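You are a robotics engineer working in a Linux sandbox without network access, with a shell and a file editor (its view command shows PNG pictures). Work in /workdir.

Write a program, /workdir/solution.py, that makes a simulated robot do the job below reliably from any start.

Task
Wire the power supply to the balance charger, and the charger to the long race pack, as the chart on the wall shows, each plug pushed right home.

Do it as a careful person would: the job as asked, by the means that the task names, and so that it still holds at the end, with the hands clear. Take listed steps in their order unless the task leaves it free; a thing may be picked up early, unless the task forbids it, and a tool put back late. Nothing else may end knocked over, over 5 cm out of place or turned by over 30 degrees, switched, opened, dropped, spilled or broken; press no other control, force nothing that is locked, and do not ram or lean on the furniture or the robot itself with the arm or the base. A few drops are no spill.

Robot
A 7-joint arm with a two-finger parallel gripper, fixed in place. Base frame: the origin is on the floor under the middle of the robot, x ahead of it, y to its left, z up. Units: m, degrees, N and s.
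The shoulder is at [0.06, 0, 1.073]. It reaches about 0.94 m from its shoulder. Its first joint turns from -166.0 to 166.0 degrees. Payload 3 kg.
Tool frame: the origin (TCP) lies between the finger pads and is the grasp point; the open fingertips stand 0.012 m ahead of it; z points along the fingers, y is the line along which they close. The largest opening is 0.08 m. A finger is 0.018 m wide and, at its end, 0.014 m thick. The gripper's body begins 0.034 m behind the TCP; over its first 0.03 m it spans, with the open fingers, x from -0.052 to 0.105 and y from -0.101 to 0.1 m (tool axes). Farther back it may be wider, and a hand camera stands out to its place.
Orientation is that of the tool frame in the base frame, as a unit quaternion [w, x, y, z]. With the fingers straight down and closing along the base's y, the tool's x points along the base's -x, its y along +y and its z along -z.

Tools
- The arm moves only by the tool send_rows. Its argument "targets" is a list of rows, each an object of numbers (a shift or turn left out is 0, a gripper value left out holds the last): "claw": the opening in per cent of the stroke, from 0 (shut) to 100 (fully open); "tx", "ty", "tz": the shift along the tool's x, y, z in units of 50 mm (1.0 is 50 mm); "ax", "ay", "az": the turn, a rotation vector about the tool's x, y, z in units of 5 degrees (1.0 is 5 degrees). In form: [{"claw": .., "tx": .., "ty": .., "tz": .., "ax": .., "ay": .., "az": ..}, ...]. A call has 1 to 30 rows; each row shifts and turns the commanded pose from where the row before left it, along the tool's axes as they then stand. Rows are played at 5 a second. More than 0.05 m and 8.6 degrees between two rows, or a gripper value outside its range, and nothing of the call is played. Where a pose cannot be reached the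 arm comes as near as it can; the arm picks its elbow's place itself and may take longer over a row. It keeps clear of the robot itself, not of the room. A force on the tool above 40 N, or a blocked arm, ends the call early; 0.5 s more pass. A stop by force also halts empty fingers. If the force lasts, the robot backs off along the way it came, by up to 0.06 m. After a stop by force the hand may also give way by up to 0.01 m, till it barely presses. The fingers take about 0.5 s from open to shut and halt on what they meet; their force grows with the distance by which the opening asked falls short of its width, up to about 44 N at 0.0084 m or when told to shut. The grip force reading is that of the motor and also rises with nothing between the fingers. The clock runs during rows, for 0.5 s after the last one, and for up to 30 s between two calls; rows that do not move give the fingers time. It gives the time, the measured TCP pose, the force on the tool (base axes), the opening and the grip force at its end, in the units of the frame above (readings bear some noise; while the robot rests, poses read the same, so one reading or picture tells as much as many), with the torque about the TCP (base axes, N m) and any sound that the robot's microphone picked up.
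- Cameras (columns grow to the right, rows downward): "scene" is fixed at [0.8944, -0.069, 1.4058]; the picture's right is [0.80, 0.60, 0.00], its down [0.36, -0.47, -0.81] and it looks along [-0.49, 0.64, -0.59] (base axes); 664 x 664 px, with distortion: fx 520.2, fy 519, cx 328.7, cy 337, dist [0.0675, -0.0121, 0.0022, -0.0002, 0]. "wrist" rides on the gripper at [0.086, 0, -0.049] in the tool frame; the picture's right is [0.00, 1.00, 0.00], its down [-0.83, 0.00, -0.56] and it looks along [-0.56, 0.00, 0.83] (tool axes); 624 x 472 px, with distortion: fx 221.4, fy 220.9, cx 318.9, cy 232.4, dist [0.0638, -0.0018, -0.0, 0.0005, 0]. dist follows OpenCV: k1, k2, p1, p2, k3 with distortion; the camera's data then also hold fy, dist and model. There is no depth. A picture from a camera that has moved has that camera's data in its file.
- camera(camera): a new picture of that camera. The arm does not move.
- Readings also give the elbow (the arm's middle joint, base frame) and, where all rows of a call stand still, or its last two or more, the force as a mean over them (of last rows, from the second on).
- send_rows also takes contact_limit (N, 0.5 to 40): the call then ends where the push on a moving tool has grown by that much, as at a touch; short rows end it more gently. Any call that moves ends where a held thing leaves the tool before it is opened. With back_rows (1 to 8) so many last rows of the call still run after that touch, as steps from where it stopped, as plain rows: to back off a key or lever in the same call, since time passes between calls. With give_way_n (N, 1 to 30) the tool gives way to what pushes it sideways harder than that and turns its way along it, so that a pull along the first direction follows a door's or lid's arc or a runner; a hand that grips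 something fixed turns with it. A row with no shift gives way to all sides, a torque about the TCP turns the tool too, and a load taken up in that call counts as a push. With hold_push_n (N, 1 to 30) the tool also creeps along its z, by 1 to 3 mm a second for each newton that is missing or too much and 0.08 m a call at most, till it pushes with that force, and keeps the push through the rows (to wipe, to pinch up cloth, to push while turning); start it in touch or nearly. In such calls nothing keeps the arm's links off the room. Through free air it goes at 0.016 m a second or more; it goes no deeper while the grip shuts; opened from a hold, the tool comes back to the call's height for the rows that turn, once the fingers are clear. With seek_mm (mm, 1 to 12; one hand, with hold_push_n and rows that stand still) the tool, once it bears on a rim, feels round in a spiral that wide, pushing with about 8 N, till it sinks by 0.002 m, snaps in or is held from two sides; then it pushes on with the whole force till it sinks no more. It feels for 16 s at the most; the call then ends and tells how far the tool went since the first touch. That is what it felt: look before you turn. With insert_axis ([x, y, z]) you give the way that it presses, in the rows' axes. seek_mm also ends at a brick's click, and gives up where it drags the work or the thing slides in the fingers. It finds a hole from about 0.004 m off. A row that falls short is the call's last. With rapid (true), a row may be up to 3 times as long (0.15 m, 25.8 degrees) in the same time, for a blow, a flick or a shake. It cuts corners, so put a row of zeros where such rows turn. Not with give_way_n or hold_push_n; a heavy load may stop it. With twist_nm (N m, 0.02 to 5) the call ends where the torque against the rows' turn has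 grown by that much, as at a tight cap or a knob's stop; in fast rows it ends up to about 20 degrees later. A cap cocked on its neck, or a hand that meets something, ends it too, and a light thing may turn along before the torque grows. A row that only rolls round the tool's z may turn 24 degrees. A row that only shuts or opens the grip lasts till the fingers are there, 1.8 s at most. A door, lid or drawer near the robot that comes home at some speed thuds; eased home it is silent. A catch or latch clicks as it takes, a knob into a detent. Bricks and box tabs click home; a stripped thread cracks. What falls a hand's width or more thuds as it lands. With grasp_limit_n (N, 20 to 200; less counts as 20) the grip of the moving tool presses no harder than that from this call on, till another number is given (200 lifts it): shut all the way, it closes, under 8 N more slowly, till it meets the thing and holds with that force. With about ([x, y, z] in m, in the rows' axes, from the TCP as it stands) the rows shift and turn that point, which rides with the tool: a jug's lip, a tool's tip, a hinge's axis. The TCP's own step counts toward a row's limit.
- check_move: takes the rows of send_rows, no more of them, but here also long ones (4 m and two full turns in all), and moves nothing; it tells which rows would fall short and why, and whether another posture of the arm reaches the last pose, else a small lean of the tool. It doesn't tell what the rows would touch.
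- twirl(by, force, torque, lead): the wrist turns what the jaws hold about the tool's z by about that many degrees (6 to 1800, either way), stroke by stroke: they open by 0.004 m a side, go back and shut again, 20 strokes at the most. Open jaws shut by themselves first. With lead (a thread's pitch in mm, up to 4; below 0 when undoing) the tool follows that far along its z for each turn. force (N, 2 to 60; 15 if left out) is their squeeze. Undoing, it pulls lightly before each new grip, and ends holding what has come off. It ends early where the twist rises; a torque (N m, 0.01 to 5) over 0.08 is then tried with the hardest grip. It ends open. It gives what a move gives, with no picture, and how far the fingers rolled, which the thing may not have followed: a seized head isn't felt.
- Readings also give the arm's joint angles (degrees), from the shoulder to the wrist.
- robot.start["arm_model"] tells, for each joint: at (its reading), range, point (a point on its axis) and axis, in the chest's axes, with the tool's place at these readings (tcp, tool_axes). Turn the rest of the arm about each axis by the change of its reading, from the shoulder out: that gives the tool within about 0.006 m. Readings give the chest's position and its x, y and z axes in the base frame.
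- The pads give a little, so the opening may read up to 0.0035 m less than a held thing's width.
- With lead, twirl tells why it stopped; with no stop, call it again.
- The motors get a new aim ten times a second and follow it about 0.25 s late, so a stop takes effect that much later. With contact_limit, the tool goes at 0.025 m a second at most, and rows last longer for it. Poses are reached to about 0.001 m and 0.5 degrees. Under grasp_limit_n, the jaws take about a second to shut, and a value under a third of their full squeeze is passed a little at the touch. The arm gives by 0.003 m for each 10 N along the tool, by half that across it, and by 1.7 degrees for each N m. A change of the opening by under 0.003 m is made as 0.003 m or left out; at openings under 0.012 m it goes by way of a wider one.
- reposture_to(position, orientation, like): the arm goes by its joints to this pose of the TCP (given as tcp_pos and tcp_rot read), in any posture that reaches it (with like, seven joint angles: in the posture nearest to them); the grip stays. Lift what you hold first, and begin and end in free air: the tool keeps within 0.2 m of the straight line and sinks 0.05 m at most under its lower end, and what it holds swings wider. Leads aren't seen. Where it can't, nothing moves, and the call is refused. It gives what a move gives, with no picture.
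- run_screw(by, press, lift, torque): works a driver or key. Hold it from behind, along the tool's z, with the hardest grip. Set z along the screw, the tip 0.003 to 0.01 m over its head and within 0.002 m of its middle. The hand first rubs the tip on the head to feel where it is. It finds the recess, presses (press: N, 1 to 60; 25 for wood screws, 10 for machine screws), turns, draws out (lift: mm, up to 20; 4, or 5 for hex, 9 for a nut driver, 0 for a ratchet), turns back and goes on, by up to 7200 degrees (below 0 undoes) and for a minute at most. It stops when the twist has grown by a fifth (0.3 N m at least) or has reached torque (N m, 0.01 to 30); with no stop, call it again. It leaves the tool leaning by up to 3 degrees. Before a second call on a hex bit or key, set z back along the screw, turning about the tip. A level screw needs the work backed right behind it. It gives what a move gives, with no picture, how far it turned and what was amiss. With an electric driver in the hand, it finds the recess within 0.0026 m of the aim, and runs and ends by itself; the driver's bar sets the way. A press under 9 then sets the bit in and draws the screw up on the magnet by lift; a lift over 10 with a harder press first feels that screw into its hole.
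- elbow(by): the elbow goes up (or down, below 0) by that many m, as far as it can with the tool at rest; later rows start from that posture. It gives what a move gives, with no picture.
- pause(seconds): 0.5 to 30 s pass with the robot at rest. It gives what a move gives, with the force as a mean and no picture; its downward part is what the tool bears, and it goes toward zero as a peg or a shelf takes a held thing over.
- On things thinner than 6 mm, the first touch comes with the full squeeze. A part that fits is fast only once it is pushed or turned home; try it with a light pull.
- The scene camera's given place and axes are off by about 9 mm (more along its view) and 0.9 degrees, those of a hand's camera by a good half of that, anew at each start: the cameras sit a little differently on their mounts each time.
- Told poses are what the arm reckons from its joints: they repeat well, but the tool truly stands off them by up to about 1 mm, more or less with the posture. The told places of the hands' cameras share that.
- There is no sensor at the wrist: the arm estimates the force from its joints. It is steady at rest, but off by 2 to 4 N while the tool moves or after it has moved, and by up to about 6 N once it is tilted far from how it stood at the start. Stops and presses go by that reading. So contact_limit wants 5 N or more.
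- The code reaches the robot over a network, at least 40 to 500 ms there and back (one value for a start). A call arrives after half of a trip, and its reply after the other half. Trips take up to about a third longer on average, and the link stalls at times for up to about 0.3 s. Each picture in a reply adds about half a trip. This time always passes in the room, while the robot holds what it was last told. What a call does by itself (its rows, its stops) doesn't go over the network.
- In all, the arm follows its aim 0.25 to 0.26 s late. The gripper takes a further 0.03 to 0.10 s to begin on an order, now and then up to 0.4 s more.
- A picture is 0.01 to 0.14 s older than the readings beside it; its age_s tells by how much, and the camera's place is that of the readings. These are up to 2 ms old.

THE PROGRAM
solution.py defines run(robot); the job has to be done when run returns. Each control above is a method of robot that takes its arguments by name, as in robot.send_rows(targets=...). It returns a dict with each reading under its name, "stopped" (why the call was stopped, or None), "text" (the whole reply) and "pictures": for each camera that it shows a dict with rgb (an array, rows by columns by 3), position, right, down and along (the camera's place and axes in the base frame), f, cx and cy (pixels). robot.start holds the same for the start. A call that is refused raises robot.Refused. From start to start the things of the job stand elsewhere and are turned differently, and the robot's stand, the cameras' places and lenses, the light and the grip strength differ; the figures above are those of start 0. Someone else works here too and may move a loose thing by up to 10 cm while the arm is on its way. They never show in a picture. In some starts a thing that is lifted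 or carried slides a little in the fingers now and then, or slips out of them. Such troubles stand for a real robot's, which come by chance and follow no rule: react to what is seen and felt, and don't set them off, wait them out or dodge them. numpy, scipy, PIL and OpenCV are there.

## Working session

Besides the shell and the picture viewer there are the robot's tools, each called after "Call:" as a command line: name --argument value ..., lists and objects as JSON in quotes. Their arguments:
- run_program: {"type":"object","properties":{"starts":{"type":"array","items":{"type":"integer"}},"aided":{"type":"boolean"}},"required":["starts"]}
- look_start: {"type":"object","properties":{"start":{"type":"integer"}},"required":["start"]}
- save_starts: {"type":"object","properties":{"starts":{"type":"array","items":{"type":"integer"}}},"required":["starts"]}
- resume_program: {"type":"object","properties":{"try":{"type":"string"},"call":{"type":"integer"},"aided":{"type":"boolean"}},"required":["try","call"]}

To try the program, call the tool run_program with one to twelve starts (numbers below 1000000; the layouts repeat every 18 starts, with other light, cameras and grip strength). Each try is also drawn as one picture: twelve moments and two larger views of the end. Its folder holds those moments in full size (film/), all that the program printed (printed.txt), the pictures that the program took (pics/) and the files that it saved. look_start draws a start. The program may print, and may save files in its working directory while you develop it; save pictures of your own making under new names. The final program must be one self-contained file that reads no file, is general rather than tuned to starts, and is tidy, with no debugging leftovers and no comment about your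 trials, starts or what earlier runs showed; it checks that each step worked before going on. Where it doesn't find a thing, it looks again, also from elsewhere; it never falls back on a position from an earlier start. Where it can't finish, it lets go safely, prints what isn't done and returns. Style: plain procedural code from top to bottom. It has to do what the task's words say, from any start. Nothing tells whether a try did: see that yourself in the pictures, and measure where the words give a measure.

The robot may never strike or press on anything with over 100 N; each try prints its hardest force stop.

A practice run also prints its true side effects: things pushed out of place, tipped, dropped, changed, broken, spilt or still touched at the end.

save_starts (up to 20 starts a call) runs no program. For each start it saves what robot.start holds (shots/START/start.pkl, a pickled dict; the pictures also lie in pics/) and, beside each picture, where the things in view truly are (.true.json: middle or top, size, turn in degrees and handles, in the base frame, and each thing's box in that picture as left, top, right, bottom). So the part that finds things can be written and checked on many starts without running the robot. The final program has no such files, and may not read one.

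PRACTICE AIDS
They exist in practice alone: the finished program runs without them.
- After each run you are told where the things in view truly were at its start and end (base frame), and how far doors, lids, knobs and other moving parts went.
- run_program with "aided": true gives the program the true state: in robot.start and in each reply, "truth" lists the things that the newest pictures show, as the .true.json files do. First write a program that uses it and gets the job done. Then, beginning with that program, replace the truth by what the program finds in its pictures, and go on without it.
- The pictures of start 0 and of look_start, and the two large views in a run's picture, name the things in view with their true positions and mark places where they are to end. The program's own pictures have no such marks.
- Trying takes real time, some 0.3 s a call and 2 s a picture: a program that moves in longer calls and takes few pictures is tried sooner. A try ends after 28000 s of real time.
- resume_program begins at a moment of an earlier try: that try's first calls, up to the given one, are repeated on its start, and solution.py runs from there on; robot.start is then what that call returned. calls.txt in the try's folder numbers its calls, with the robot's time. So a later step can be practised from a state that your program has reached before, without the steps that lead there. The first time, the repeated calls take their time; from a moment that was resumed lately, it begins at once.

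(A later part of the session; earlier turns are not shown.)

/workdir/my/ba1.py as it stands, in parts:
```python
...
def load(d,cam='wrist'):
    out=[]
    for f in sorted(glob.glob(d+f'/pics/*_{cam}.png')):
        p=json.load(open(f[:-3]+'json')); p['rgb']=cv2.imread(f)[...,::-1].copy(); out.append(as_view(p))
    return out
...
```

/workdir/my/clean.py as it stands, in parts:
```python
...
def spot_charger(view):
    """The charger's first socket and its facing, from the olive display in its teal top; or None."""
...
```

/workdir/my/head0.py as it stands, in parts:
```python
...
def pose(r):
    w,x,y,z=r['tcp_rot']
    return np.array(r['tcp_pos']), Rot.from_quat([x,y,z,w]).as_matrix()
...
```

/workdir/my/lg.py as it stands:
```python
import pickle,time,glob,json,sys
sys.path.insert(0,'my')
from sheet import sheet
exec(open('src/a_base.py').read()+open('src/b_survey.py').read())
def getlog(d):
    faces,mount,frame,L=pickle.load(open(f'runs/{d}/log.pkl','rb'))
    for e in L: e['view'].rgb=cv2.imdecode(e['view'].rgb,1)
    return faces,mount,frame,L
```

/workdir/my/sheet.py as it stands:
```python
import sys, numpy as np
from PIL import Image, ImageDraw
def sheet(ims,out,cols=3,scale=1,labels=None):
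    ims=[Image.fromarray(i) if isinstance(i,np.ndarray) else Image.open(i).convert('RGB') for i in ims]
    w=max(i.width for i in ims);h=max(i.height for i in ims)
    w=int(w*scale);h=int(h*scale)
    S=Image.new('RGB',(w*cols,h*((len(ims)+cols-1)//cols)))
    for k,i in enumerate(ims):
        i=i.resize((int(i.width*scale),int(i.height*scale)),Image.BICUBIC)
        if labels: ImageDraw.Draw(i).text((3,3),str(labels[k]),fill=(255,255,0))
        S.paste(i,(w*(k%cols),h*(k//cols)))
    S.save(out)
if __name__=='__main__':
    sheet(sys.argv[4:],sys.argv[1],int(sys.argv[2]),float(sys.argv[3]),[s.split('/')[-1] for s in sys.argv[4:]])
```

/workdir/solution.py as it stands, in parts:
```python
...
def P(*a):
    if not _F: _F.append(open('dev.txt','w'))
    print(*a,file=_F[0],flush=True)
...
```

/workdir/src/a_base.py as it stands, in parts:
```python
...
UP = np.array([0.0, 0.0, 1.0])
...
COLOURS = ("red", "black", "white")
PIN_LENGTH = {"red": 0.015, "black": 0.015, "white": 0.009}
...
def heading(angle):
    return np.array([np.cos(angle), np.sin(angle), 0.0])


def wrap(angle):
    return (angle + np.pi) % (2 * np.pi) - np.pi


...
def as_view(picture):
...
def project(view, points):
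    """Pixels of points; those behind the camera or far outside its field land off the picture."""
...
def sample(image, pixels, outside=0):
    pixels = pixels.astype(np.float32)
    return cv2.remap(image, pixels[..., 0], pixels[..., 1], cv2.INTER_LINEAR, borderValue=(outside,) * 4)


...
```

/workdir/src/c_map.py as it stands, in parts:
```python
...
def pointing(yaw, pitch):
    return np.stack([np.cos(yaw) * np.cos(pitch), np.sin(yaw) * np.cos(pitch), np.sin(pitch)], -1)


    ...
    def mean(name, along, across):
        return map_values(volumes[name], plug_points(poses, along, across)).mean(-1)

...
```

```bash
cd /workdir; cat runs/017_start{0,4,7,13,15}/dev.txt | python3 -c "
import sys,collections,numpy as np
G=collections.defaultdict(list); Z=[]
for l in sys.stdin:
    h,*s=l.split('|'); h=h.split(); s=[x.split() for x in s]
    H=float(h[4][1:]); z0=float(h[5][1:].rstrip('!')); z1=float(h[6][1:]); Z.append((z0-H,z1-z0,'!' in h[5]))
    if z0<20: G[abs(int(h[3][3:]))].append('%s/%.0f %s,%s,%s'%(h[2],z1,*s[0][1:])+('>%s,%d,%s'%(s[-1][1],int(s[-1][2])-8+int(h[2]),s[-1][3]) if len(s)>1 else ''))
for k,v in G.items(): print('lat',k,' ; '.join(v))
Z=np.array(Z); m=Z[:,0]<5; print(Z[m,2].sum(),np.percentile(Z[m,0],[0,10,50,90,100]),np.percentile(Z[m,1],[0,10,50,90,100]))
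"
```

```text
lat 0 14/16 -9,1,10.8>-10,1,10.8 ; 14/15 -8,-1,10.8>-10,-1,10.8 ; 8/16 -9,0,10.8>-9,0,10.8 ; 14/15 -8,0,11.0>-10,0,11.0 ; 8/15 -8,0,11.0>-9,1,11.0 ; 2/15 -9,1,11.0>-7,2,11.0 ; 8/16 -9,1,10.9>-9,1,10.9 ; 8/16 -9,0,10.9>-9,3,9.8 ; -2/15 -9,0,10.9>-7,0,10.9 ; 8/14 -8,0,11.2>-8,0,11.2 ; 14/15 -9,1,10.9>-9,1,10.9 ; 4/14 -7,1,10.9>-8,3,10.4 ; 8/14 -8,2,10.9>-8,2,10.9 ; 8/15 -8,1,10.9>-8,1,10.9 ; 14/16 -9,0,10.9>-10,0,10.9 ; 14/15 -8,0,11.2>-9,0,11.2 ; 8/14 -7,1,11.0>-7,1,11.0 ; 8/15 -9,0,11.0>-8,0,11.0 ; 8/14 -7,0,11.0>-9,3,10.6 ; 8/16 -9,0,11.0>-10,0,10.6 ; 8/16 -10,2,10.6>-9,1,10.6 ; 8/17 -11,0,10.6>-11,0,10.6 ; 14/17 -10,0,10.6>-12,0,10.6 ; -2/14 -8,1,10.6>-5,1,10.6 ; 14/16 -10,0,10.6>-10,0,10.6
lat 1 2/16 -10,-1,10.8>-9,-2,10.8 ; 8/15 -8,2,11.0>-8,2,11.0 ; 8/15 -9,1,11.0>-9,1,11.0 ; 4/15 -9,1,10.8>-8,1,10.8 ; 8/15 -8,2,11.0>-8,2,11.0 ; 8/14 -8,2,11.0>-7,2,11.0 ; 8/14 -8,1,11.0>-8,1,11.0 ; 4/15 -9,1,11.0>-8,1,10.8 ; 14/15 -9,2,11.0>-10,1,11.0 ; 14/15 -9,0,11.0>-10,0,11.0 ; 2/16 -8,2,11.0>-7,1,10.8 ; 8/14 -8,0,11.0>-8,0,11.0 ; -2/15 -8,1,11.0>-7,1,11.0 ; 14/15 -8,1,11.0>-10,1,11.0 ; 8/15 -8,0,11.0>-8,0,11.0 ; 8/14 -7,0,11.0>-9,1,10.8 ; 2/15 -8,0,10.9>-7,0,10.9 ; 14/16 -9,1,10.9>-9,2,10.9 ; 14/15 -7,3,11.2>-8,3,11.2 ; 8/16 -10,-2,10.9>-12,-1,9.5 ; -2/15 -9,2,10.9>-6,23,10.9 ; -2/14 -7,1,10.9>-6,1,10.9 ; 4/15 -9,1,10.9>-8,2,10.9 ; 8/15 -8,2,10.9>-9,4,10.6 ; 8/15 -9,0,10.9>-10,1,9.8 ; 4/13 -7,0,11.0>-5,11,11.0 ; -2/14 -7,1,11.0>-5,2,11.0 ; 4/15 -9,1,11.0>-8,3,9.6 ; 8/16 -9,1,11.0>-9,1,11.0 ; 8/15 -8,2,11.0>-8,1,11.0 ; 8/14 -7,0,11.0>-8,0,11.0 ; 8/15 -8,0,11.0>-35,-2,0.0 ; -2/15 -8,1,11.0>-6,1,11.0 ; 8/15 -8,1,11.0>-7,16,10.8 ; 8/15 -8,1,11.0>-8,1,11.0 ; 8/14 -7,2,11.0>-6,2,11.0 ; 2/14 -8,1,10.6>-6,1,10.6 ; 4/15 -9,1,10.6>-8,2,10.6 ; 4/14 -7,1,10.6>-6,1,10.6 ; 2/16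 -9,1,10.6>-9,1,10.6 ; -2/14 -8,1,10.6>-6,1,10.6 ; 14/15 -7,-3,11.0>-8,-2,11.0 ; 14/16 -8,2,10.6>-9,2,10.6 ; -2/17 -10,0,10.6>-9,0,10.6 ; 8/15 -8,0,10.6>-8,0,10.6 ; 2/17 -10,1,10.6>-8,5,10.6 ; 8/14 -7,0,11.0>-8,-1,11.0 ; 4/17 -10,0,10.6>-9,0,10.6 ; 2/14 -8,1,10.6>-7,1,10.6 ; -2/15 -10,0,10.6>-7,0,10.6 ; 8/14 -8,2,10.6>-8,2,10.6
lat 2 -2/14 -7,1,10.8>-6,1,10.8 ; 14/16 -9,2,10.8>-13,4,9.6 ; 4/15 -9,1,10.8>-8,1,10.8 ; 14/15 -8,1,11.2>-10,1,11.2 ; 2/15 -7,0,10.8>-6,0,10.8 ; 8/14 -6,3,11.2>-6,3,11.2 ; 14/15 -8,4,10.8>-9,4,10.8 ; 14/15 -8,0,10.8>-10,0,10.8 ; -2/14 -7,0,10.8>-5,0,10.8 ; 8/14 -7,2,11.2>-7,3,11.2 ; 8/15 -7,2,10.8>-7,2,10.8 ; 4/14 -7,-1,10.8>-8,-1,10.8 ; 8/15 -9,0,10.8>-9,6,10.4 ; 14/15 -7,2,10.8>-9,2,10.8 ; 8/15 -8,1,11.0>-8,1,11.0 ; -2/15 -10,-1,11.0>-8,-1,11.0 ; 2/15 -7,0,11.0>-7,0,11.0 ; 8/16 -7,-1,11.0>-8,-1,11.0 ; 8/16 -9,1,11.0>-9,2,10.8 ; 14/17 -9,2,11.0>-10,5,11.0 ; 2/14 -7,0,11.0>-4,0,10.8 ; 4/14 -6,3,11.0>-6,3,11.0 ; 4/15 -10,0,11.0>-9,0,11.0 ; -2/14 -8,1,10.9>-7,1,10.9 ; 2/14 -7,1,10.9>-6,1,10.9 ; 8/15 -8,2,10.9>-9,3,10.6 ; 8/14 -8,1,11.2>-7,1,11.2 ; 8/15 -9,1,10.9>-9,1,10.4 ; 8/14 -6,1,11.2>-6,3,11.2 ; 8/14 -7,1,11.2>-7,1,11.2 ; 14/15 -8,4,11.2>-7,4,10.1 ; 8/14 -8,3,11.0>-7,3,11.0 ; 14/16 -9,1,11.0>-45,6,0.0 ; 14/17 -10,0,10.8>-11,0,10.8 ; -2/13 -7,1,11.0>-5,1,11.0 ; 8/14 -7,-2,11.2>-7,-2,11.2 ; 14/15 -8,2,11.0>-8,2,11.0 ; 4/15 -8,2,11.0>-7,2,11.0 ; 8/14 -7,0,11.0>-8,0,11.0 ; -2/15 -9,1,10.6>-7,1,10.6 ; 8/14 -8,1,10.6>-8,4,10.6 ; 8/15 -7,1,11.0>-8,2,11.0 ; 2/15 -9,1,10.6>-9,1,10.6 ; 8/15 -9,0,10.6>-9,0,10.6 ; 4/15 -8,0,10.6>-6,7,10.6 ; -2/15 -8,2,10.6>-6,2,10.6
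14.0 [-1.1  -0.4   0.1   1.09  2.5 ] [-1.1 -0.1  0.   0.1  0.5]
```

```bash
cd /workdir && cat > my/t_ih.py <<'EOF'
exec(open('my/lg.py').read()+open('src/c_map.py').read())
def data():
    D=[]
    for s in (0,4,7,13,15):
        for e in pickle.load(open(f'runs/017_start{s}/d.pkl','rb')):
            if e['w']<0.005: continue
            e['view'].rgb=cv2.imdecode(e['view'].rgb,1); e['s']=s; t=e['t']; pitch=np.radians(t[4])
            e['pose']=np.r_[t[:3]+pointing(t[3],pitch)*(0.0105 if e['colour']=='white' else 0.0075),t[3],pitch]
            D.append(e)
    return D
def outline(pin,roll,LH=24,LC=30,R=6.2,r1=4.6,r2=2.8):
    """segments (n,2,3) in mm: along, left, up"""
    ring=lambda a,r,ang:np.stack([a+0*ang,r*np.cos(ang),r*np.sin(ang)],-1)
    ang=np.radians(np.arange(-60,241,60)+roll); segs=[]
    for a,lo in ((0,2.5),(-LH,-3)):
        p=ring(a,R,ang)
        segs+=[(p[i],p[i+1]) for i in range(len(p)-1) if (p[i,2]+p[i+1,2])/2>lo]
    arc=np.radians(np.arange(0,181,45))
    for a,r in ((-LH,r1),(-LC,r2)):
        p=ring(a,r,arc); segs+=[(p[i],p[i+1]) for i in range(len(p)-1)]
    segs+=[((-LH,s*r1,0),(-LC,s*r2,0)) for s in (-1,1)]
    segs+=[((0,s*2,0),(pin,s*2,0)) for s in (-1,1)]
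    p=ring(pin,2,arc); segs+=[(p[i],p[i+1]) for i in range(len(p)-1)]
    return np.array(segs,float)/1000
def place(pose,pts):
    f=pointing(pose[3],pose[4]); l=heading(pose[3]+np.pi/2); return pose[:3]+pts@np.array([f,l,np.cross(f,l)])
def crop(e,segs=None,pose=None,Z=4):
    v=e['view']; p,R=e['tool']; c=project(v,p+R@[0,0,0.009]).astype(int); o=c-(24,45)
    im=v.rgb[o[1]:o[1]+105,o[0]:o[0]+48]; im=(255*(im/255.)**0.6).astype(np.uint8); im=cv2.resize(im,None,fx=Z,fy=Z,interpolation=cv2.INTER_CUBIC)
    if segs is not None:
        for a,b in (project(v,place(pose,segs))-o+0.5)*Z-0.5: cv2.line(im,tuple(np.round(a).astype(int).tolist()),tuple(np.round(b).astype(int).tolist()),(0,255,0),1)
    return im
if __name__=='__main__':
    D=data(); print(len(D)); ims=[];labs=[]
    rg=np.random.default_rng(1)
    for i in rg.choice(len(D),12,replace=False):
        e=D[i]; ims+=[crop(e),crop(e,outline(1000*PIN_LENGTH[e['colour']],0),e['pose'])]; labs+=['%d k%d p%d'%(e['s'],e['k'],e['t'][4]),'']
    sheet(ims,'my/z.png',8,1,labs)
EOF
python3 my/t_ih.py
```

```text
240
```

View /workdir/my/z.png

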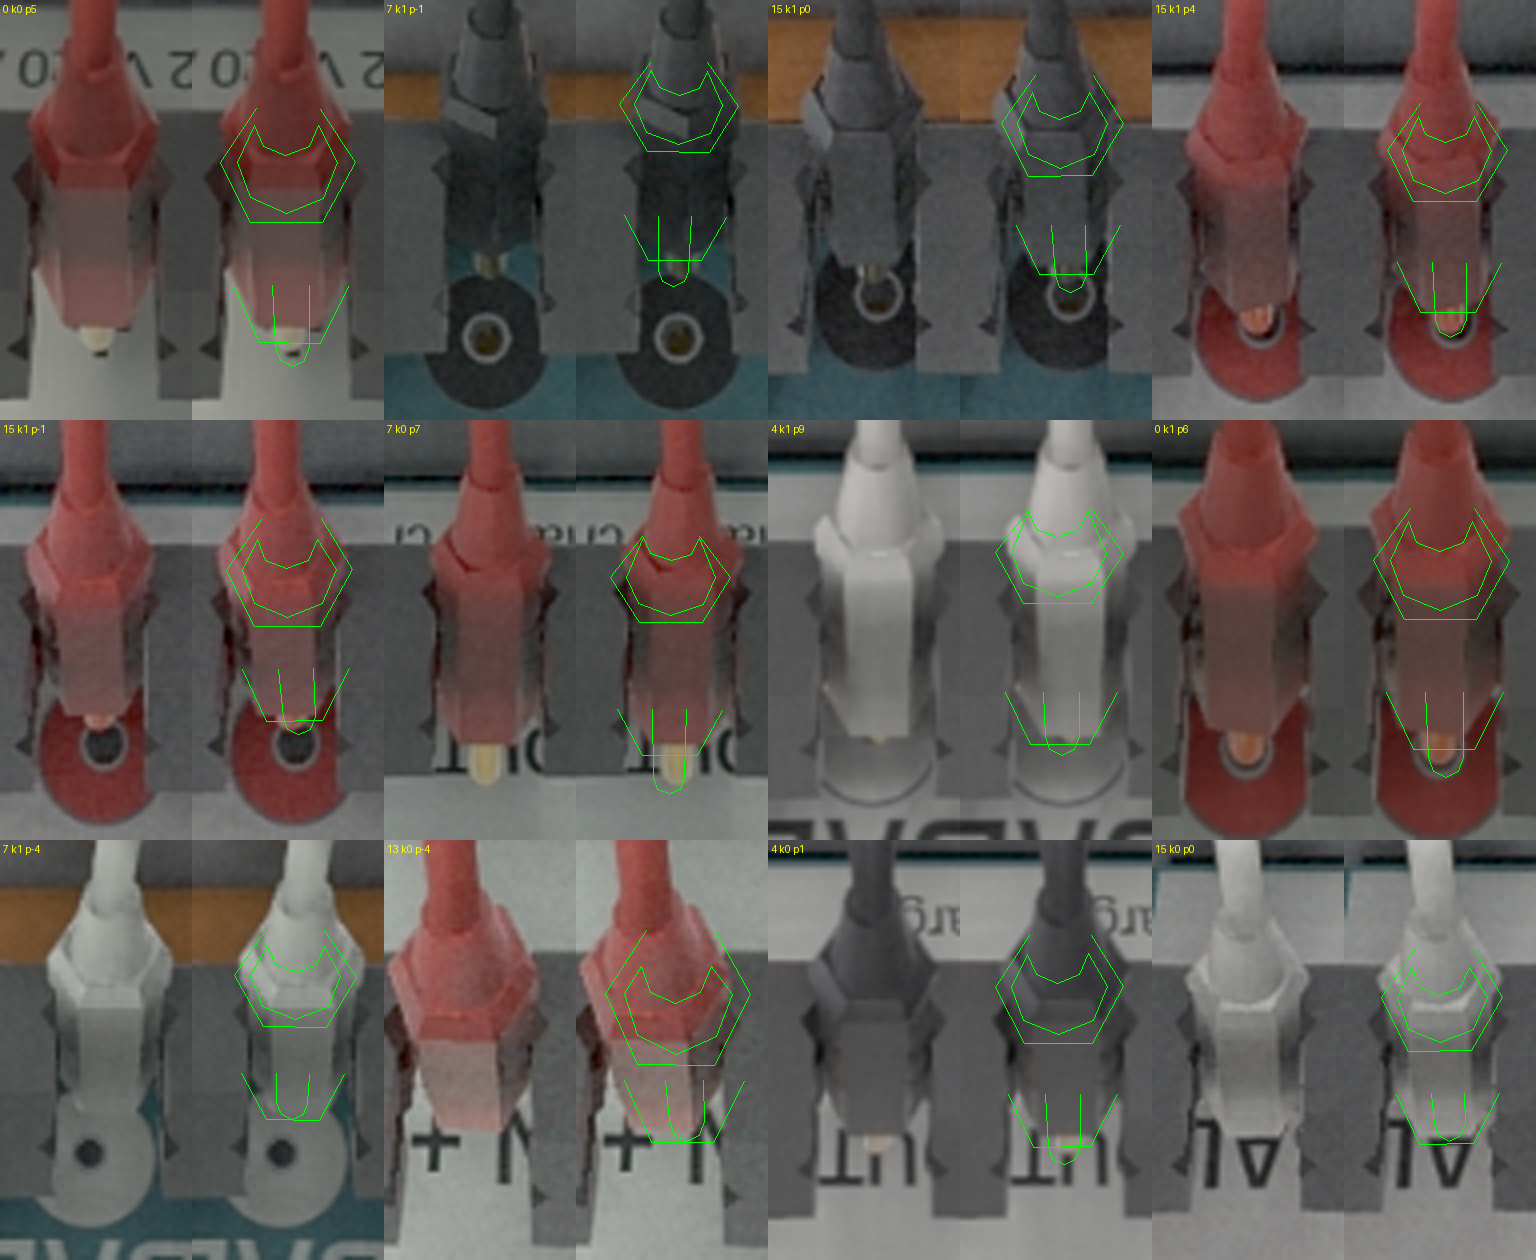

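```bash
cd /workdir && cat > my/t_ih2.py <<'EOF'
exec(open('my/t_ih.py').read().split("if __name__")[0])
D=data()
for e in D:
    im=cv2.GaussianBlur(np.log(e['view'].rgb+np.float32(10)),(0,0),0.6)
    e['g']=np.dstack([cv2.Sobel(im,-1,1,0,ksize=3)/8,cv2.Sobel(im,-1,0,1,ksize=3)/8])
def strength(e,P):
    a,b=P[...,0,:],P[...,1,:]; d=b-a; d/=np.linalg.norm(d,axis=-1,keepdims=True)+1e-9
    pts=a[...,None,:]+(b-a)[...,None,:]*np.array([0.2,0.5,0.8])[:,None]; sh=pts.shape[:-1]
    gx=sample(e['g'][...,:3].copy(),pts.reshape(-1,sh[-1],2)).reshape(*sh,3); gy=sample(e['g'][...,3:].copy(),pts.reshape(-1,sh[-1],2)).reshape(*sh,3)
    n=np.linalg.norm((gx*d[...,1,None,None]-gy*d[...,0,None,None]).mean(-2),axis=-1)
    return n/(n+0.04)
U=[e for e in D if e['w']>0.0105 and e['k']==0]
# profile along the axis of several ring radii, for the top edge only, at the true pose
for name,z,hw in (('hex top',5.4,2.5),('r4.6',4.4,1.5),('r3',2.9,1.2),('r2',2,1)):
    A=np.arange(-44,22,1.); out={}
    for c in COLOURS:
        segs=np.array([[(a,-hw,z),(a,hw,z)] for a in A])/1000
        out[c]=np.mean([strength(e,project(e['view'],place(e['pose'],segs))) for e in U if e['colour']==c],0)
        pk=[i for i in range(1,len(A)-1) if out[c][i]>=out[c][i-1] and out[c][i]>=out[c][i+1]]
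        print(name,c,[(int(A[i]),round(float(out[c][i]),2)) for i in pk])
ims=[]
for c in COLOURS:
  for zz in (5.4,0):
    a,l=np.meshgrid(np.arange(-50,25,0.2),np.arange(-10,10,0.2)); pts=np.stack([a,l,0*a+zz],-1)/1000
    m=np.mean([sample(np.log(e['view'].rgb+np.float32(10)),project(e['view'],place(e['pose'],pts))) for e in U if e['colour']==c and abs(e['t'][4]-1)<3],0)
    im=((m-m.min())/(m.max()-m.min())*255).astype(np.uint8); im[:6,::25]=255; im[:14,250]=255; ims.append(im)
sheet(ims,'my/z.png',2,2)
EOF
python3 my/t_ih2.py
```

```text
hex top red [(-43, 0.44), (-40, 0.38), (-29, 0.61), (-20, 0.31), (-12, 0.48), (-2, 0.76), (1, 0.61), (5, 0.64)]
hex top black [(-31, 0.63), (-29, 0.6), (-22, 0.27), (-19, 0.29), (-14, 0.32), (-12, 0.33), (-3, 0.8), (6, 0.69), (16, 0.46), (18, 0.45)]
hex top white [(-42, 0.39), (-33, 0.43), (-27, 0.72), (-11, 0.61), (-6, 0.47), (-1, 0.75), (3, 0.67), (6, 0.69), (19, 0.4)]
r4.6 red [(-39, 0.32), (-31, 0.52), (-27, 0.65), (-17, 0.27), (-9, 0.46), (0, 0.78), (3, 0.65), (7, 0.66), (11, 0.52)]
r4.6 black [(-42, 0.47), (-38, 0.31), (-31, 0.64), (-26, 0.62), (-19, 0.25), (-16, 0.27), (-11, 0.34), (0, 0.79), (6, 0.72), (10, 0.68), (19, 0.45)]
r4.6 white [(-42, 0.45), (-30, 0.44), (-26, 0.72), (-9, 0.61), (-3, 0.47), (2, 0.76), (5, 0.73), (7, 0.72), (10, 0.72), (20, 0.44)]
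r3 red [(-41, 0.52), (-37, 0.31), (-35, 0.31), (-30, 0.55), (-28, 0.57), (-24, 0.63), (-6, 0.45), (3, 0.7), (7, 0.67), (10, 0.66)]
r3 black [(-42, 0.54), (-40, 0.5), (-36, 0.3), (-28, 0.64), (-24, 0.58), (-15, 0.27), (-13, 0.26), (-11, 0.28), (-8, 0.35), (4, 0.73), (10, 0.8), (15, 0.65)]
r3 white [(-40, 0.48), (-36, 0.27), (-28, 0.46), (-23, 0.71), (-6, 0.6), (0, 0.47), (5, 0.76), (7, 0.74), (9, 0.74), (12, 0.76)]
r2 red [(-42, 0.55), (-39, 0.55), (-34, 0.31), (-28, 0.55), (-22, 0.6), (-4, 0.45), (5, 0.67), (11, 0.72)]
r2 black [(-39, 0.57), (-26, 0.63), (-23, 0.56), (-14, 0.28), (-11, 0.28), (-6, 0.35), (6, 0.68), (12, 0.79), (18, 0.63)]
r2 white [(-43, 0.41), (-39, 0.48), (-35, 0.28), (-32, 0.27), (-26, 0.46), (-21, 0.68), (-4, 0.59), (7, 0.79), (9, 0.74), (12, 0.74), (14, 0.77)]
```

View /workdir/my/z.png

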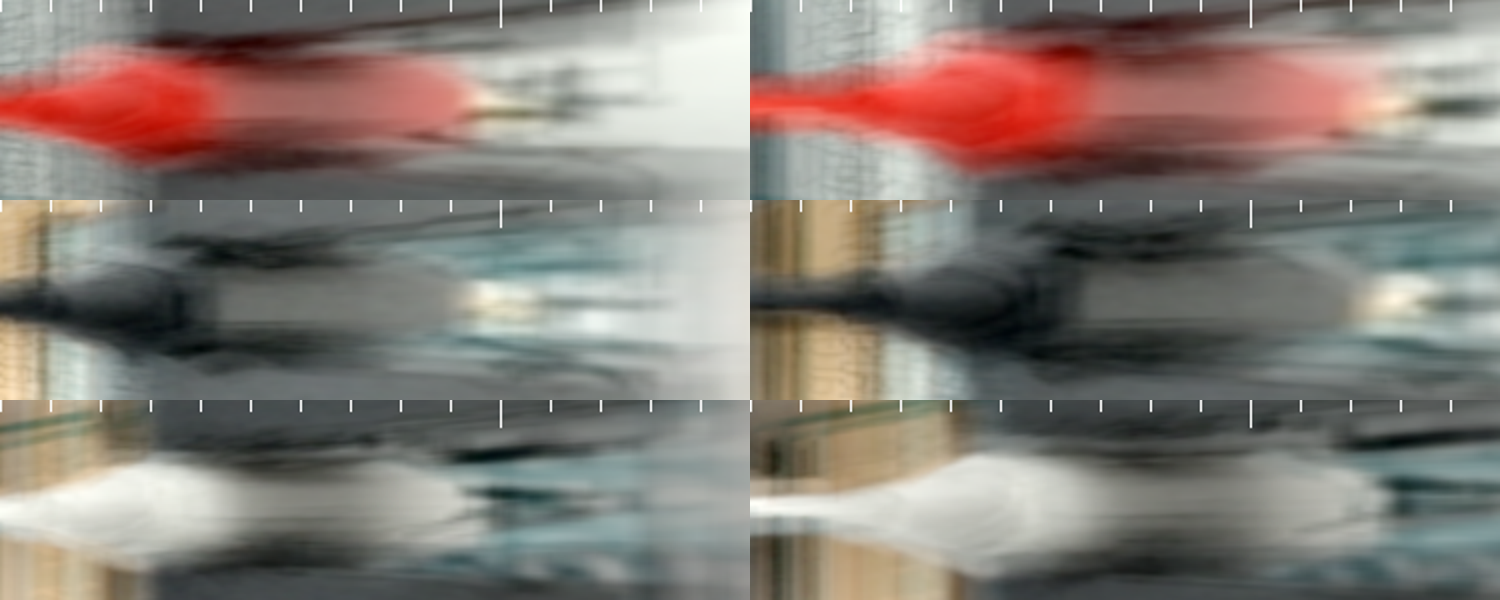

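```bash
cd /workdir && cat > my/ih.py <<'EOF'
def plug_edges(colour, roll):
    """Edges of a plug as seen from behind and above: pairs of points (ahead of the nose, left, up)."""
    def arc(ahead, radius, degrees):
        angles = np.radians(degrees)
        points = np.column_stack([ahead + 0 * angles, radius * np.cos(angles), radius * np.sin(angles)])
        return list(zip(points[:-1], points[1:]))

    corners = np.arange(-60, 241, 60) + roll
    edges = [edge for ahead, lowest in ((NOSE, 2.5), (REAR, LOW)) for edge in arc(ahead, 6.2, corners)
             if edge[0][2] + edge[1][2] > 2 * lowest]
    edges += arc(-30, R1, np.arange(0, 181, 45)) + arc(BOOT, R2, np.arange(0, 181, 45))
    edges += [((-30, side * R1, 0), (BOOT, side * R2, 0)) for side in (-1, 1)]
    if colour != "white":
        edges += arc(PIN, 2, np.arange(0, 181, 60))
    return np.array(edges, float) / 1000


def plug_in_hand(view, tool, colour, depth):
    """Pitch of the held plug, and how far under the tool point its axis runs, from its edges in the picture."""
    image = cv2.GaussianBlur(np.log(view.rgb + np.float32(10)), (0, 0), BLUR)
    slopes = [cv2.Sobel(image, -1, *order) / 8 for order in ((1, 0), (0, 1))]
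    left, under, pitch = (grid.reshape(-1, 1, 1) for grid in np.meshgrid(
        np.arange(-2, 2.1, 0.5) / 1000, np.arange(1, 16, 0.4) / 1000, np.radians(np.arange(-12, 26))))
    best = -np.inf, 0, 0
    for roll in (0, 15, 30, -15):
        ahead, across, up = np.moveaxis(plug_edges(colour, roll), -1, 0)
        ahead = ahead + depth
        pixels = project(view, tool + np.stack([ahead * np.cos(pitch) - up * np.sin(pitch), across + left,
                                                ahead * np.sin(pitch) + up * np.cos(pitch) - under], -1))
        run = pixels[:, :, 1] - pixels[:, :, 0]
        rise_x, rise_y = (sum(sample(slope, pixels[:, :, 0] + share * run) for share in (0.2, 0.5, 0.8)) / 3
                          for slope in slopes)
        contrast = np.linalg.norm(rise_x * run[..., 1:] - rise_y * run[..., :1], axis=-1) / np.linalg.norm(run, axis=-1)
        score = (contrast / (contrast + K)).mean(1)
        n = score.argmax()
        best = max(best, (score[n], pitch[n, 0, 0], under[n, 0, 0]))
    return best
EOF
cat > my/t_ih3.py <<'EOF'
exec(open('my/t_ih.py').read().split("if __name__")[0]+open('my/ih.py').read())
NOSE,REAR,LOW,R1,R2,BOOT,PIN,BLUR,K=-2,-28.5,-3,4.4,2.7,-41,12,0.6,0.04
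exec(sys.argv[1])
D=data(); O=[]; t0=time.time()
for e in D[::int(sys.argv[2])]:
    p=e['tool'][0]; sc,pi,un=plug_in_hand(e['view'],p,e['colour'],e['dep'])
    P=e['pose']; tu=p[2]-(P[2]-(P[0]-p[0])*np.tan(P[4])); L=e['dep']+PIN_LENGTH[e['colour']]
    O.append((COLOURS.index(e['colour']),e['k'],e['s'],sc,np.degrees(pi-P[4]),1000*(un-tu),1000*(-un+L*np.sin(pi)+tu-L*np.sin(P[4])),np.degrees(P[4]),1000*(P[0]-p[0]-e['dep'])))
O=np.array(O); np.set_printoptions(precision=1,suppress=True,linewidth=200); print('t',(time.time()-t0)/len(O))
for c in range(3):
  for k in (0,1):
    m=O[(O[:,0]==c)&(O[:,1]==k)]
    if len(m): print(c,k,len(m),'sc%.2f'%m[:,3].min(),'pitch',np.percentile(m[:,4],[0,10,50,90,100]),'under',np.percentile(m[:,5],[0,10,50,90,100]),'tip',np.percentile(m[:,6],[0,10,50,90,100]))
print(np.percentile(O[:,8],[0,10,50,90,100])); np.save('my/o.npy',O)
EOF
python3 my/t_ih3.py pass 1
```

```text
t 0.5365325331687927
0 0 45 sc0.71 pitch [-6.  -2.6  0.   2.   7. ] under [-2.5 -1.4 -0.1  0.7  1.2] tip [-2.7 -1.1 -0.   1.2  6.6]
0 1 45 sc0.75 pitch [-2. -1.  0. 14. 19.] under [-7.6 -6.2 -0.6  0.5  1.4] tip [-1.1 -0.3  0.8 14.5 17.3]
1 0 44 sc0.74 pitch [-6.  -3.   0.   4.8  8. ] under [-3.  -1.6 -0.   1.   3.8] tip [-7.  -2.  -0.2  4.2  7.6]
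1 1 44 sc0.73 pitch [-2.  -1.   0.   9.4 21. ] under [-6.9 -2.8 -0.3  0.9  2. ] tip [-2.6 -0.9  0.2  8.3 18.1]
2 0 31 sc0.71 pitch [-40. -16.  -6.  17.  22.] under [-10.   -7.3  -5.6  -2.    0.5] tip [-8.8 -2.9  1.8 15.  17. ]
2 1 31 sc0.73 pitch [-40.   0.  18.  25.  31.] under [-9.7 -7.7 -5.6 -3.2  0.9] tip [-9.1  1.3 13.7 17.7 22. ]
[-4.4 -2.2 -0.6  0.8  1.8]
```

```bash
cd /workdir && cat > my/t2.py <<'EOF'
exec(open('my/t_ih.py').read().split("if __name__")[0]+open('my/ih.py').read())
NOSE,REAR,LOW,R1,R2,BOOT,PIN,BLUR,K=-2,-28.5,-3,4.4,2.7,-41,12,0.6,0.04
D=[e for e in data() if e['colour']=='white' and e['k']==0]; ims=[];labs=[]
for e in D[::3][:8]:
    ims+=[crop(e),crop(e,plug_edges('white',0),e['pose'])]; labs+=['%d k%d p%d'%(e['s'],e['k'],e['t'][4]),'']
sheet(ims,'my/z.png',8,1,labs)
EOF
python3 my/t2.py
```

```text
(no output)
```

View /workdir/my/z.png

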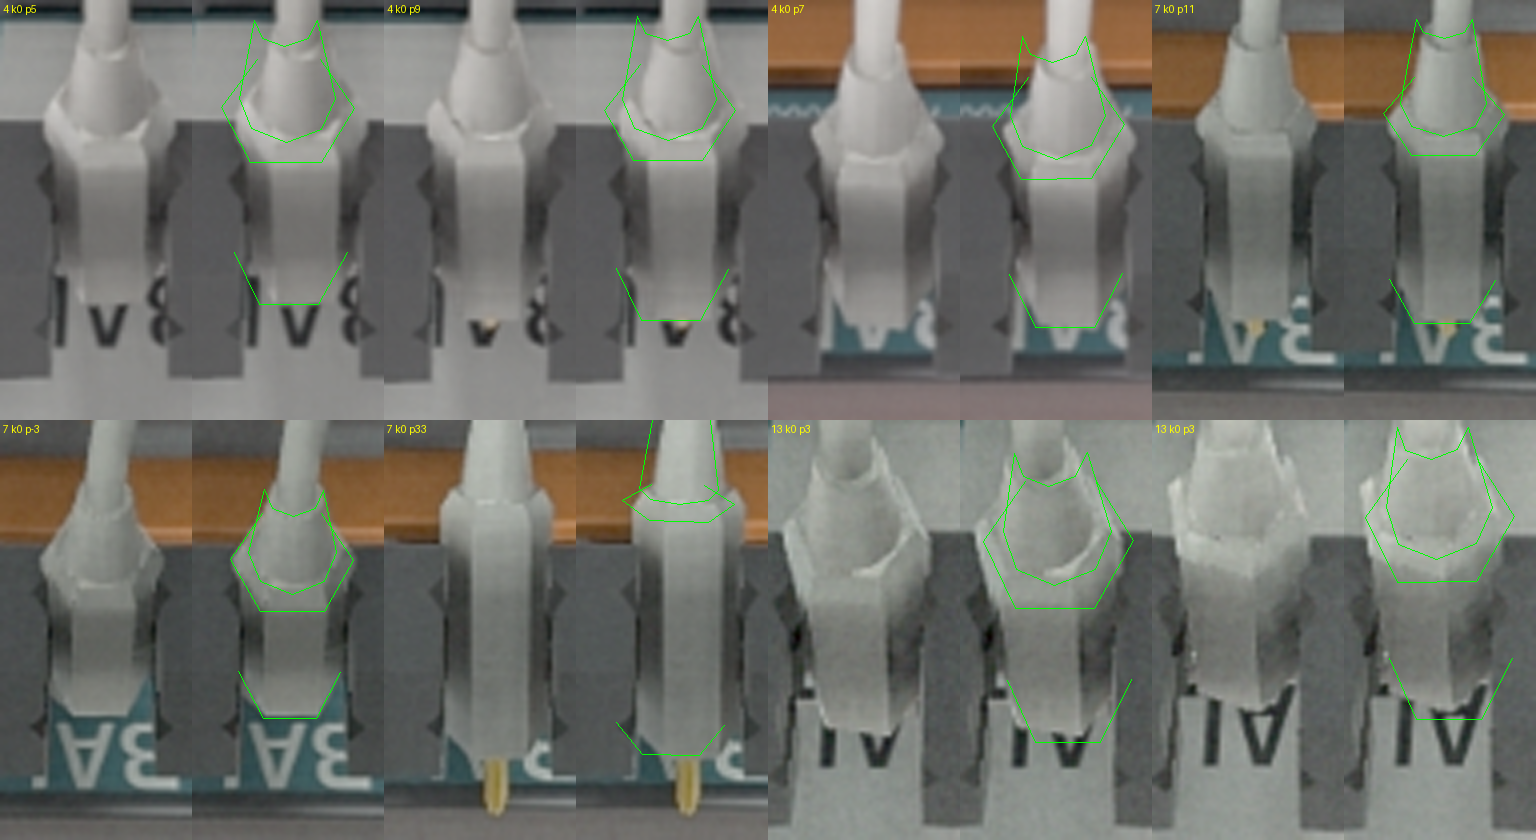

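```bash
cd /workdir && cat > my/ih.py <<'EOF'
def plug_edges(colour, roll):
    """Edges of a plug as seen from behind and above: pairs of points (ahead of the nose, left, up)."""
    def ring(ahead, radius, degrees):
        angles = np.radians(degrees)
        return np.column_stack([ahead + 0 * angles, radius * np.cos(angles), radius * np.sin(angles)])

    def sides(points, lowest):
        return [edge for edge in zip(points[:-1], points[1:]) if edge[0][2] + edge[1][2] > 2 * lowest]

    corners, half = np.arange(-60, 241, 60) + roll, np.arange(0, 181, 45)
    nose, rear = ring(NOSE, RH, corners), ring(REAR, RH, corners)
    edges = NW * sides(nose, 2.5) + sides(rear, LOW) + sides(ring(-30, R1, half), 0) + sides(ring(BOOT, R2, half), 0)
    edges += [((-30, side * R1, 0), (BOOT, side * R2, 0)) for side in (-1, 1)]
    if CH: edges += sides(ring(-30, CH, corners), 2.5)
    if LONG: edges += [(a, b) for a, b in zip(nose, rear) if a[2] > 4]
    if colour != "white":
        edges += sides(ring(PIN, 2, np.arange(0, 181, 60)), 0)
    return np.array(edges, float) / 1000


def plug_in_hand(views, tool, colour, depth):
    slopes = []
    for view in views:
        image = cv2.GaussianBlur(np.log(view.rgb + np.float32(10)), (0, 0), BLUR)
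        slopes.append([cv2.Sobel(image, -1, *order) / 8 for order in ((1, 0), (0, 1))])
    view=views[0]
    left, under, pitch = (grid.reshape(-1, 1, 1) for grid in np.meshgrid(
        np.arange(-1.5, 1.6, 0.5) / 1000, np.arange(2, 16, 0.5) / 1000, np.radians(np.arange(-12, 26, 1.5))))
    best = -np.inf, 0, 0
    for roll in (0, 15, 30, -15):
        ahead, across, up = np.moveaxis(plug_edges(colour, roll), -1, 0)
        ahead = ahead + depth
        pixels = project(view, tool + np.stack([ahead * np.cos(pitch) - up * np.sin(pitch), across + left,
                                                ahead * np.sin(pitch) + up * np.cos(pitch) - under], -1))
        run = pixels[:, :, 1] - pixels[:, :, 0]
        unit = run / np.linalg.norm(run, axis=-1, keepdims=True)
        S=[]
        for sl in slopes:
            gx, gy = (np.array([sample(slope, pixels[:, :, 0] + share * run) for share in (0.2, 0.5, 0.8)]) for slope in sl)
            normal = np.linalg.norm((gx * unit[..., 1:] - gy * unit[..., :1]).mean(0), axis=-1)
            tang = np.linalg.norm(gx * unit[..., :1] + gy * unit[..., 1:], axis=-1).mean(0)
            S.append(normal / (normal + TW * tang + K))
        S=np.array(S)
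        score = (S.mean(0)*(1-MW)+MW*S.min(0)).mean(1) - PR*(abs(under[:,0,0]-0.0085)/0.005+abs(pitch[:,0,0])/0.2)
        n = score.argmax()
        best = max(best, (score[n], pitch[n, 0, 0], under[n, 0, 0]))
    return best
EOF
cat > my/t_ih3.py <<'EOF'
exec(open('my/t_ih.py').read().split("if __name__")[0]+open('my/ih.py').read())
D=data(); D=[(a,b) for a,b in zip(D,D[1:]) if a['k']==0 and b['k']==1 and abs(a['t'][4]-b['t'][4])<=1 and a['t'][4]<25]
np.set_printoptions(precision=1,suppress=True,linewidth=200)
for cfg in sys.argv[1:]:
    NOSE,REAR,LOW,R1,R2,BOOT,PIN,BLUR,K,RH,NW,CH,LONG,TW,MW,PR=-2,-28.5,-3,4.2,2.6,-40.5,12,0.6,0.015,6.0,1,0,1,1.5,0.5,0.01
    exec(cfg); O=[]; t0=time.time()
    for e,f in D:
        p=e['tool'][0]; sc,pi,un=plug_in_hand([e['view'],f['view']],p,e['colour'],e['dep'])
        P=e['pose']; tu=p[2]-(P[2]-(P[0]-p[0])*np.tan(P[4])); L=e['dep']+PIN_LENGTH[e['colour']]
        O.append((COLOURS.index(e['colour']),e['k'],e['s'],sc,np.degrees(pi-P[4]),1000*(un-tu),1000*(-un+L*np.sin(pi)+tu-L*np.sin(P[4])),np.degrees(P[4]),1000*(P[0]-p[0]-e['dep'])))
    O=np.array(O); print(cfg,'t%.1f'%((time.time()-t0)/len(O)))
    for c in range(3):
        m=O[O[:,0]==c]
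        print('  ',c,len(m),'sc%.2f'%m[:,3].min(),'pitch',np.percentile(m[:,4],[0,10,50,90,100]),'tip',np.percentile(m[:,6],[0,10,50,90,100]),'bad',(abs(m[:,4])>3.5).sum(),flush=True)
    np.save('my/o.npy',O)
EOF
(python3 my/t_ih3.py pass "NW=2" "CH=4.8" > my/o1.txt & python3 my/t_ih3.py "TW=4" "K=0.005" "BLUR=0.3" > my/o2.txt; wait); cat my/o1.txt my/o2.txt
```

```text
pass t0.7
   0 45 sc0.44 pitch [-4.  -2.3 -0.5  0.8  7. ] tip [-1.8 -1.1 -0.3  0.6  5.9] bad 2
   1 44 sc0.40 pitch [-4.5 -2.  -0.2  0.9  2. ] tip [-3.3 -1.4 -0.3  0.9  1.6] bad 1
   2 29 sc0.47 pitch [-24.  -12.2  -1.    1.9  12. ] tip [-12.2  -7.6  -0.2   1.   11.2] bad 9
NW=2 t0.6
   0 45 sc0.43 pitch [-4.  -3.  -0.5  0.8  7. ] tip [-1.8 -1.3 -0.4  0.5  5.9] bad 2
   1 44 sc0.39 pitch [-2.5 -2.   0.   1.4  9. ] tip [-1.9 -1.3 -0.3  1.1  9.3] bad 1
   2 29 sc0.48 pitch [-13.   -7.9  -1.    3.1  12. ] tip [-9.8 -2.8 -0.2  1.  11.2] bad 8
CH=4.8 t0.6
   0 45 sc0.43 pitch [-3.5 -2.  -0.5  0.5  7. ] tip [-1.8 -1.  -0.3  0.6  5.9] bad 1
   1 44 sc0.40 pitch [-11.5  -2.3  -0.2   0.9   7.5] tip [-7.9 -1.9 -0.4  0.9  7.9] bad 6
   2 29 sc0.47 pitch [-22.5 -13.5  -1.    9.1  14. ] tip [-11.5  -6.1  -0.4   8.1  11.2] bad 13
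TW=4 t0.7
   0 45 sc0.26 pitch [-3.5 -2.  -0.5  0.5  1.5] tip [-3.1 -1.  -0.3  0.5  1.5] bad 0
   1 44 sc0.23 pitch [-4.5 -2.3 -0.5  0.9  2. ] tip [-3.3 -1.8 -0.3  0.9  8. ] bad 2
   2 29 sc0.31 pitch [-24.  -12.2  -1.    3.3  22.5] tip [-12.2  -8.2  -0.5   2.1  15.4] bad 7
K=0.005 t0.5
   0 45 sc0.46 pitch [-4.  -2.3 -0.5  0.8  7. ] tip [-1.8 -1.1 -0.3  0.6  5.9] bad 2
   1 44 sc0.42 pitch [-4.5 -2.3 -0.5  0.9  9. ] tip [-3.3 -1.9 -0.3  0.9  9.3] bad 4
   2 29 sc0.51 pitch [-24.  -13.6  -1.    3.1  12. ] tip [-12.2  -9.4  -0.3   1.   11.2] bad 11
BLUR=0.3 t0.6
   0 45 sc0.44 pitch [-3.5 -2.  -0.5  0.8  9.5] tip [-2.3 -1.2 -0.3  1.   9. ] bad 1
   1 44 sc0.42 pitch [-4.5 -2.  -0.2  1.4  7.5] tip [-3.3 -1.4 -0.4  1.4  7.9] bad 2
   2 29 sc0.47 pitch [-24.   -4.3  -1.    1.3   6.5] tip [-12.2  -3.2  -0.2   0.8   4.1] bad 4
```

```bash
cd /workdir && (python3 my/t_ih3.py "BLUR=0.2;TW=4;NW=2" "BLUR=0.2;TW=4;NW=2;MW=1" "BLUR=0.2;TW=4;NW=2;R1=3.9;R2=2.4;BOOT=-40" > my/o1.txt & python3 my/t_ih3.py "BLUR=0.2;TW=8;NW=2;K=0.03" "BLUR=0.2;TW=4;NW=2;LOW=-6" "BLUR=0.2;TW=4;NW=2;LONG=0" > my/o2.txt; wait); cat my/o1.txt my/o2.txt
```

```text
BLUR=0.2;TW=4;NW=2 t0.8
   0 45 sc0.26 pitch [-3.5 -2.3 -1.   0.5  1.5] tip [-2.6 -1.5 -0.4  0.5  1.1] bad 0
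   1 44 sc0.24 pitch [-3.5 -2.  -0.5  0.5  2. ] tip [-3.3 -1.3 -0.5  0.9  2.5] bad 0
   2 29 sc0.30 pitch [-13.   -3.7  -1.    1.7   6.5] tip [-9.8 -2.5 -0.3  0.8  4.1] bad 4
BLUR=0.2;TW=4;NW=2;MW=1 t0.7
   0 45 sc0.24 pitch [-11.   -3.3  -1.    0.5   1. ] tip [-8.4 -1.6 -0.6  0.4  1.4] bad 1
   1 44 sc0.19 pitch [-11.   -3.2  -0.5   0.5   2. ] tip [-9.7 -1.9 -0.4  0.9  2.5] bad 4
   2 29 sc0.27 pitch [-24.  -13.6  -2.    1.5   2.5] tip [-12.2  -9.4  -0.6   0.3   1.7] bad 8
BLUR=0.2;TW=4;NW=2;R1=3.9;R2=2.4;BOOT=-40 t0.6
   0 45 sc0.28 pitch [-4.5 -3.1 -0.5  0.5  1.5] tip [-3.1 -1.3 -0.4  0.6  1.4] bad 2
   1 44 sc0.25 pitch [-3.5 -2.   0.   1.4  2.5] tip [-3.9 -1.2 -0.5  0.8  2.6] bad 0
   2 29 sc0.32 pitch [-13.   -3.   -1.    1.7   4.5] tip [-9.8 -1.2 -0.2  0.6  2.7] bad 3
BLUR=0.2;TW=8;NW=2;K=0.03 t0.8
   0 45 sc0.16 pitch [-3.5 -2.8 -1.   0.5  1.5] tip [-2.6 -1.4 -0.4  0.4  1.1] bad 0
   1 44 sc0.14 pitch [-11.   -2.4  -0.5   0.5   2. ] tip [-3.3 -1.4 -0.5  0.5  2.5] bad 1
   2 29 sc0.20 pitch [-13.   -3.7  -1.    1.7   4.5] tip [-9.8 -2.5 -0.4  0.7  2.4] bad 4
BLUR=0.2;TW=4;NW=2;LOW=-6 t0.7
   0 45 sc0.26 pitch [-3.5 -2.3 -1.   0.5  1.5] tip [-2.6 -1.5 -0.4  0.5  1.1] bad 0
   1 44 sc0.24 pitch [-3.5 -2.  -0.5  0.5  2. ] tip [-3.3 -1.3 -0.5  0.9  2.5] bad 0
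   2 29 sc0.30 pitch [-13.   -3.7  -1.    2.5   6.5] tip [-9.8 -2.5 -0.3  0.8  4.1] bad 4
BLUR=0.2;TW=4;NW=2;LONG=0 t0.6
   0 45 sc0.27 pitch [-3.5 -3.3 -1.   0.5  1.5] tip [-5.  -1.6 -0.4  0.4  1.1] bad 0
   1 44 sc0.23 pitch [-3.5 -2.  -0.5  0.5  2. ] tip [-3.3 -1.3 -0.4  0.9  2.5] bad 0
   2 29 sc0.31 pitch [-13.   -7.8  -1.    2.8   6.5] tip [-9.8 -2.5 -0.3  1.1  4.1] bad 9
```

```bash
cd /workdir && cat > my/lay.py <<'EOF'
exec(open('my/lg.py').read()+open('src/c_map.py').read())
def layout(s):
    st=pickle.load(open(f'shots/{s}/start.pkl','rb')); f=spot_charger(as_view(st['pictures']['scene'])) or spot_charger(as_view(st['pictures']['wrist']))
    T=json.load(open(f'shots/{s}/pics/000_scene.true.json')); T=T if isinstance(T,list) else T['things']
    yaw=np.radians(45*round(np.degrees(f[1])/45)) if abs(np.degrees(f[1])-45*round(np.degrees(f[1])/45))<4 else f[1]
    A=Rotation.from_rotvec(yaw*UP).as_matrix(); o=f[0]*[1,1,0]+[0,0,0.75]
    P=[(t['name'].split()[0],(np.array(t['centre'])-o)@A,wrap(np.radians(t['yaw']+90)-yaw)) for t in T if 'plug' in t['name']]
    return o,A,[(c,np.r_[p+heading(y)*(0.0105 if c=='white' else 0.0075),y,0]) for c,p,y in P]
def ushape(a,b):
    d=heading((a[3]+b[3])/2); ra,rb=a[:3]-0.036*d,b[:3]-0.036*d; r=np.linalg.norm(ra-rb)/2; leg=(0.325-np.pi*r)/2; c=(ra+rb)/2-leg*d; u=(ra-rb)/2/r; pts=[]
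    for s in np.linspace(0,0.325,47):
        pts.append(ra-s*d if s<leg else rb-(0.325-s)*d if s>0.325-leg else c+r*(u*np.cos((s-leg)/r)-d*np.sin((s-leg)/r)))
    pts=np.array(pts); pts[:,2]=0.002; pts[[0,-1],2]=0.005; return pts
if __name__=='__main__':
  ims=[]
  px=lambda p:(int((0.36-p[1])*560),int((0.02-p[0])*560))
  C=dict(red=(255,60,60),black=(60,140,255),white=(255,255,255))
  for s in range(18):
    o,A,P=layout(s); im=np.zeros((225,530,3),np.uint8)+25
    cv2.line(im,px((0,1)),px((0,-1)),(90,90,90)); cv2.line(im,px((-.29,1)),px((-.29,-1)),(90,90,90))
    for l,r,dp in ((.153,0,.155),(.113,-.038,.155),(-.106,-.297,.12),(-.144,-.387,.105),(-.182,-.342,.13)):
        a=np.linspace(0,np.pi,30); cv2.polylines(im,[np.array([px(p) for p in [(0,l)]+list(zip(-0.04-(dp-.04)*np.sin(a)**.8,r+(l-r)*(1+np.cos(a))/2))+[(0,r)] if np.isfinite(p[0])])],False,(0,110,0))
    for i in range(0,len(P)-1,2):
        c,a=P[i]; b=P[i+1][1]
        if np.linalg.norm(a[:2]-b[:2])<0.12: cv2.polylines(im,[np.array([px(p) for p in ushape(a,b)])],False,C[c])
    for c,a in P: cv2.line(im,px(a),px(a[:3]-0.03*heading(a[3])),C[c],5)
    ims.append(im)
  sheet(ims,'my/z.png',3,1,list(range(18)))
EOF
python3 my/lay.py
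```

```text
(no output)
```

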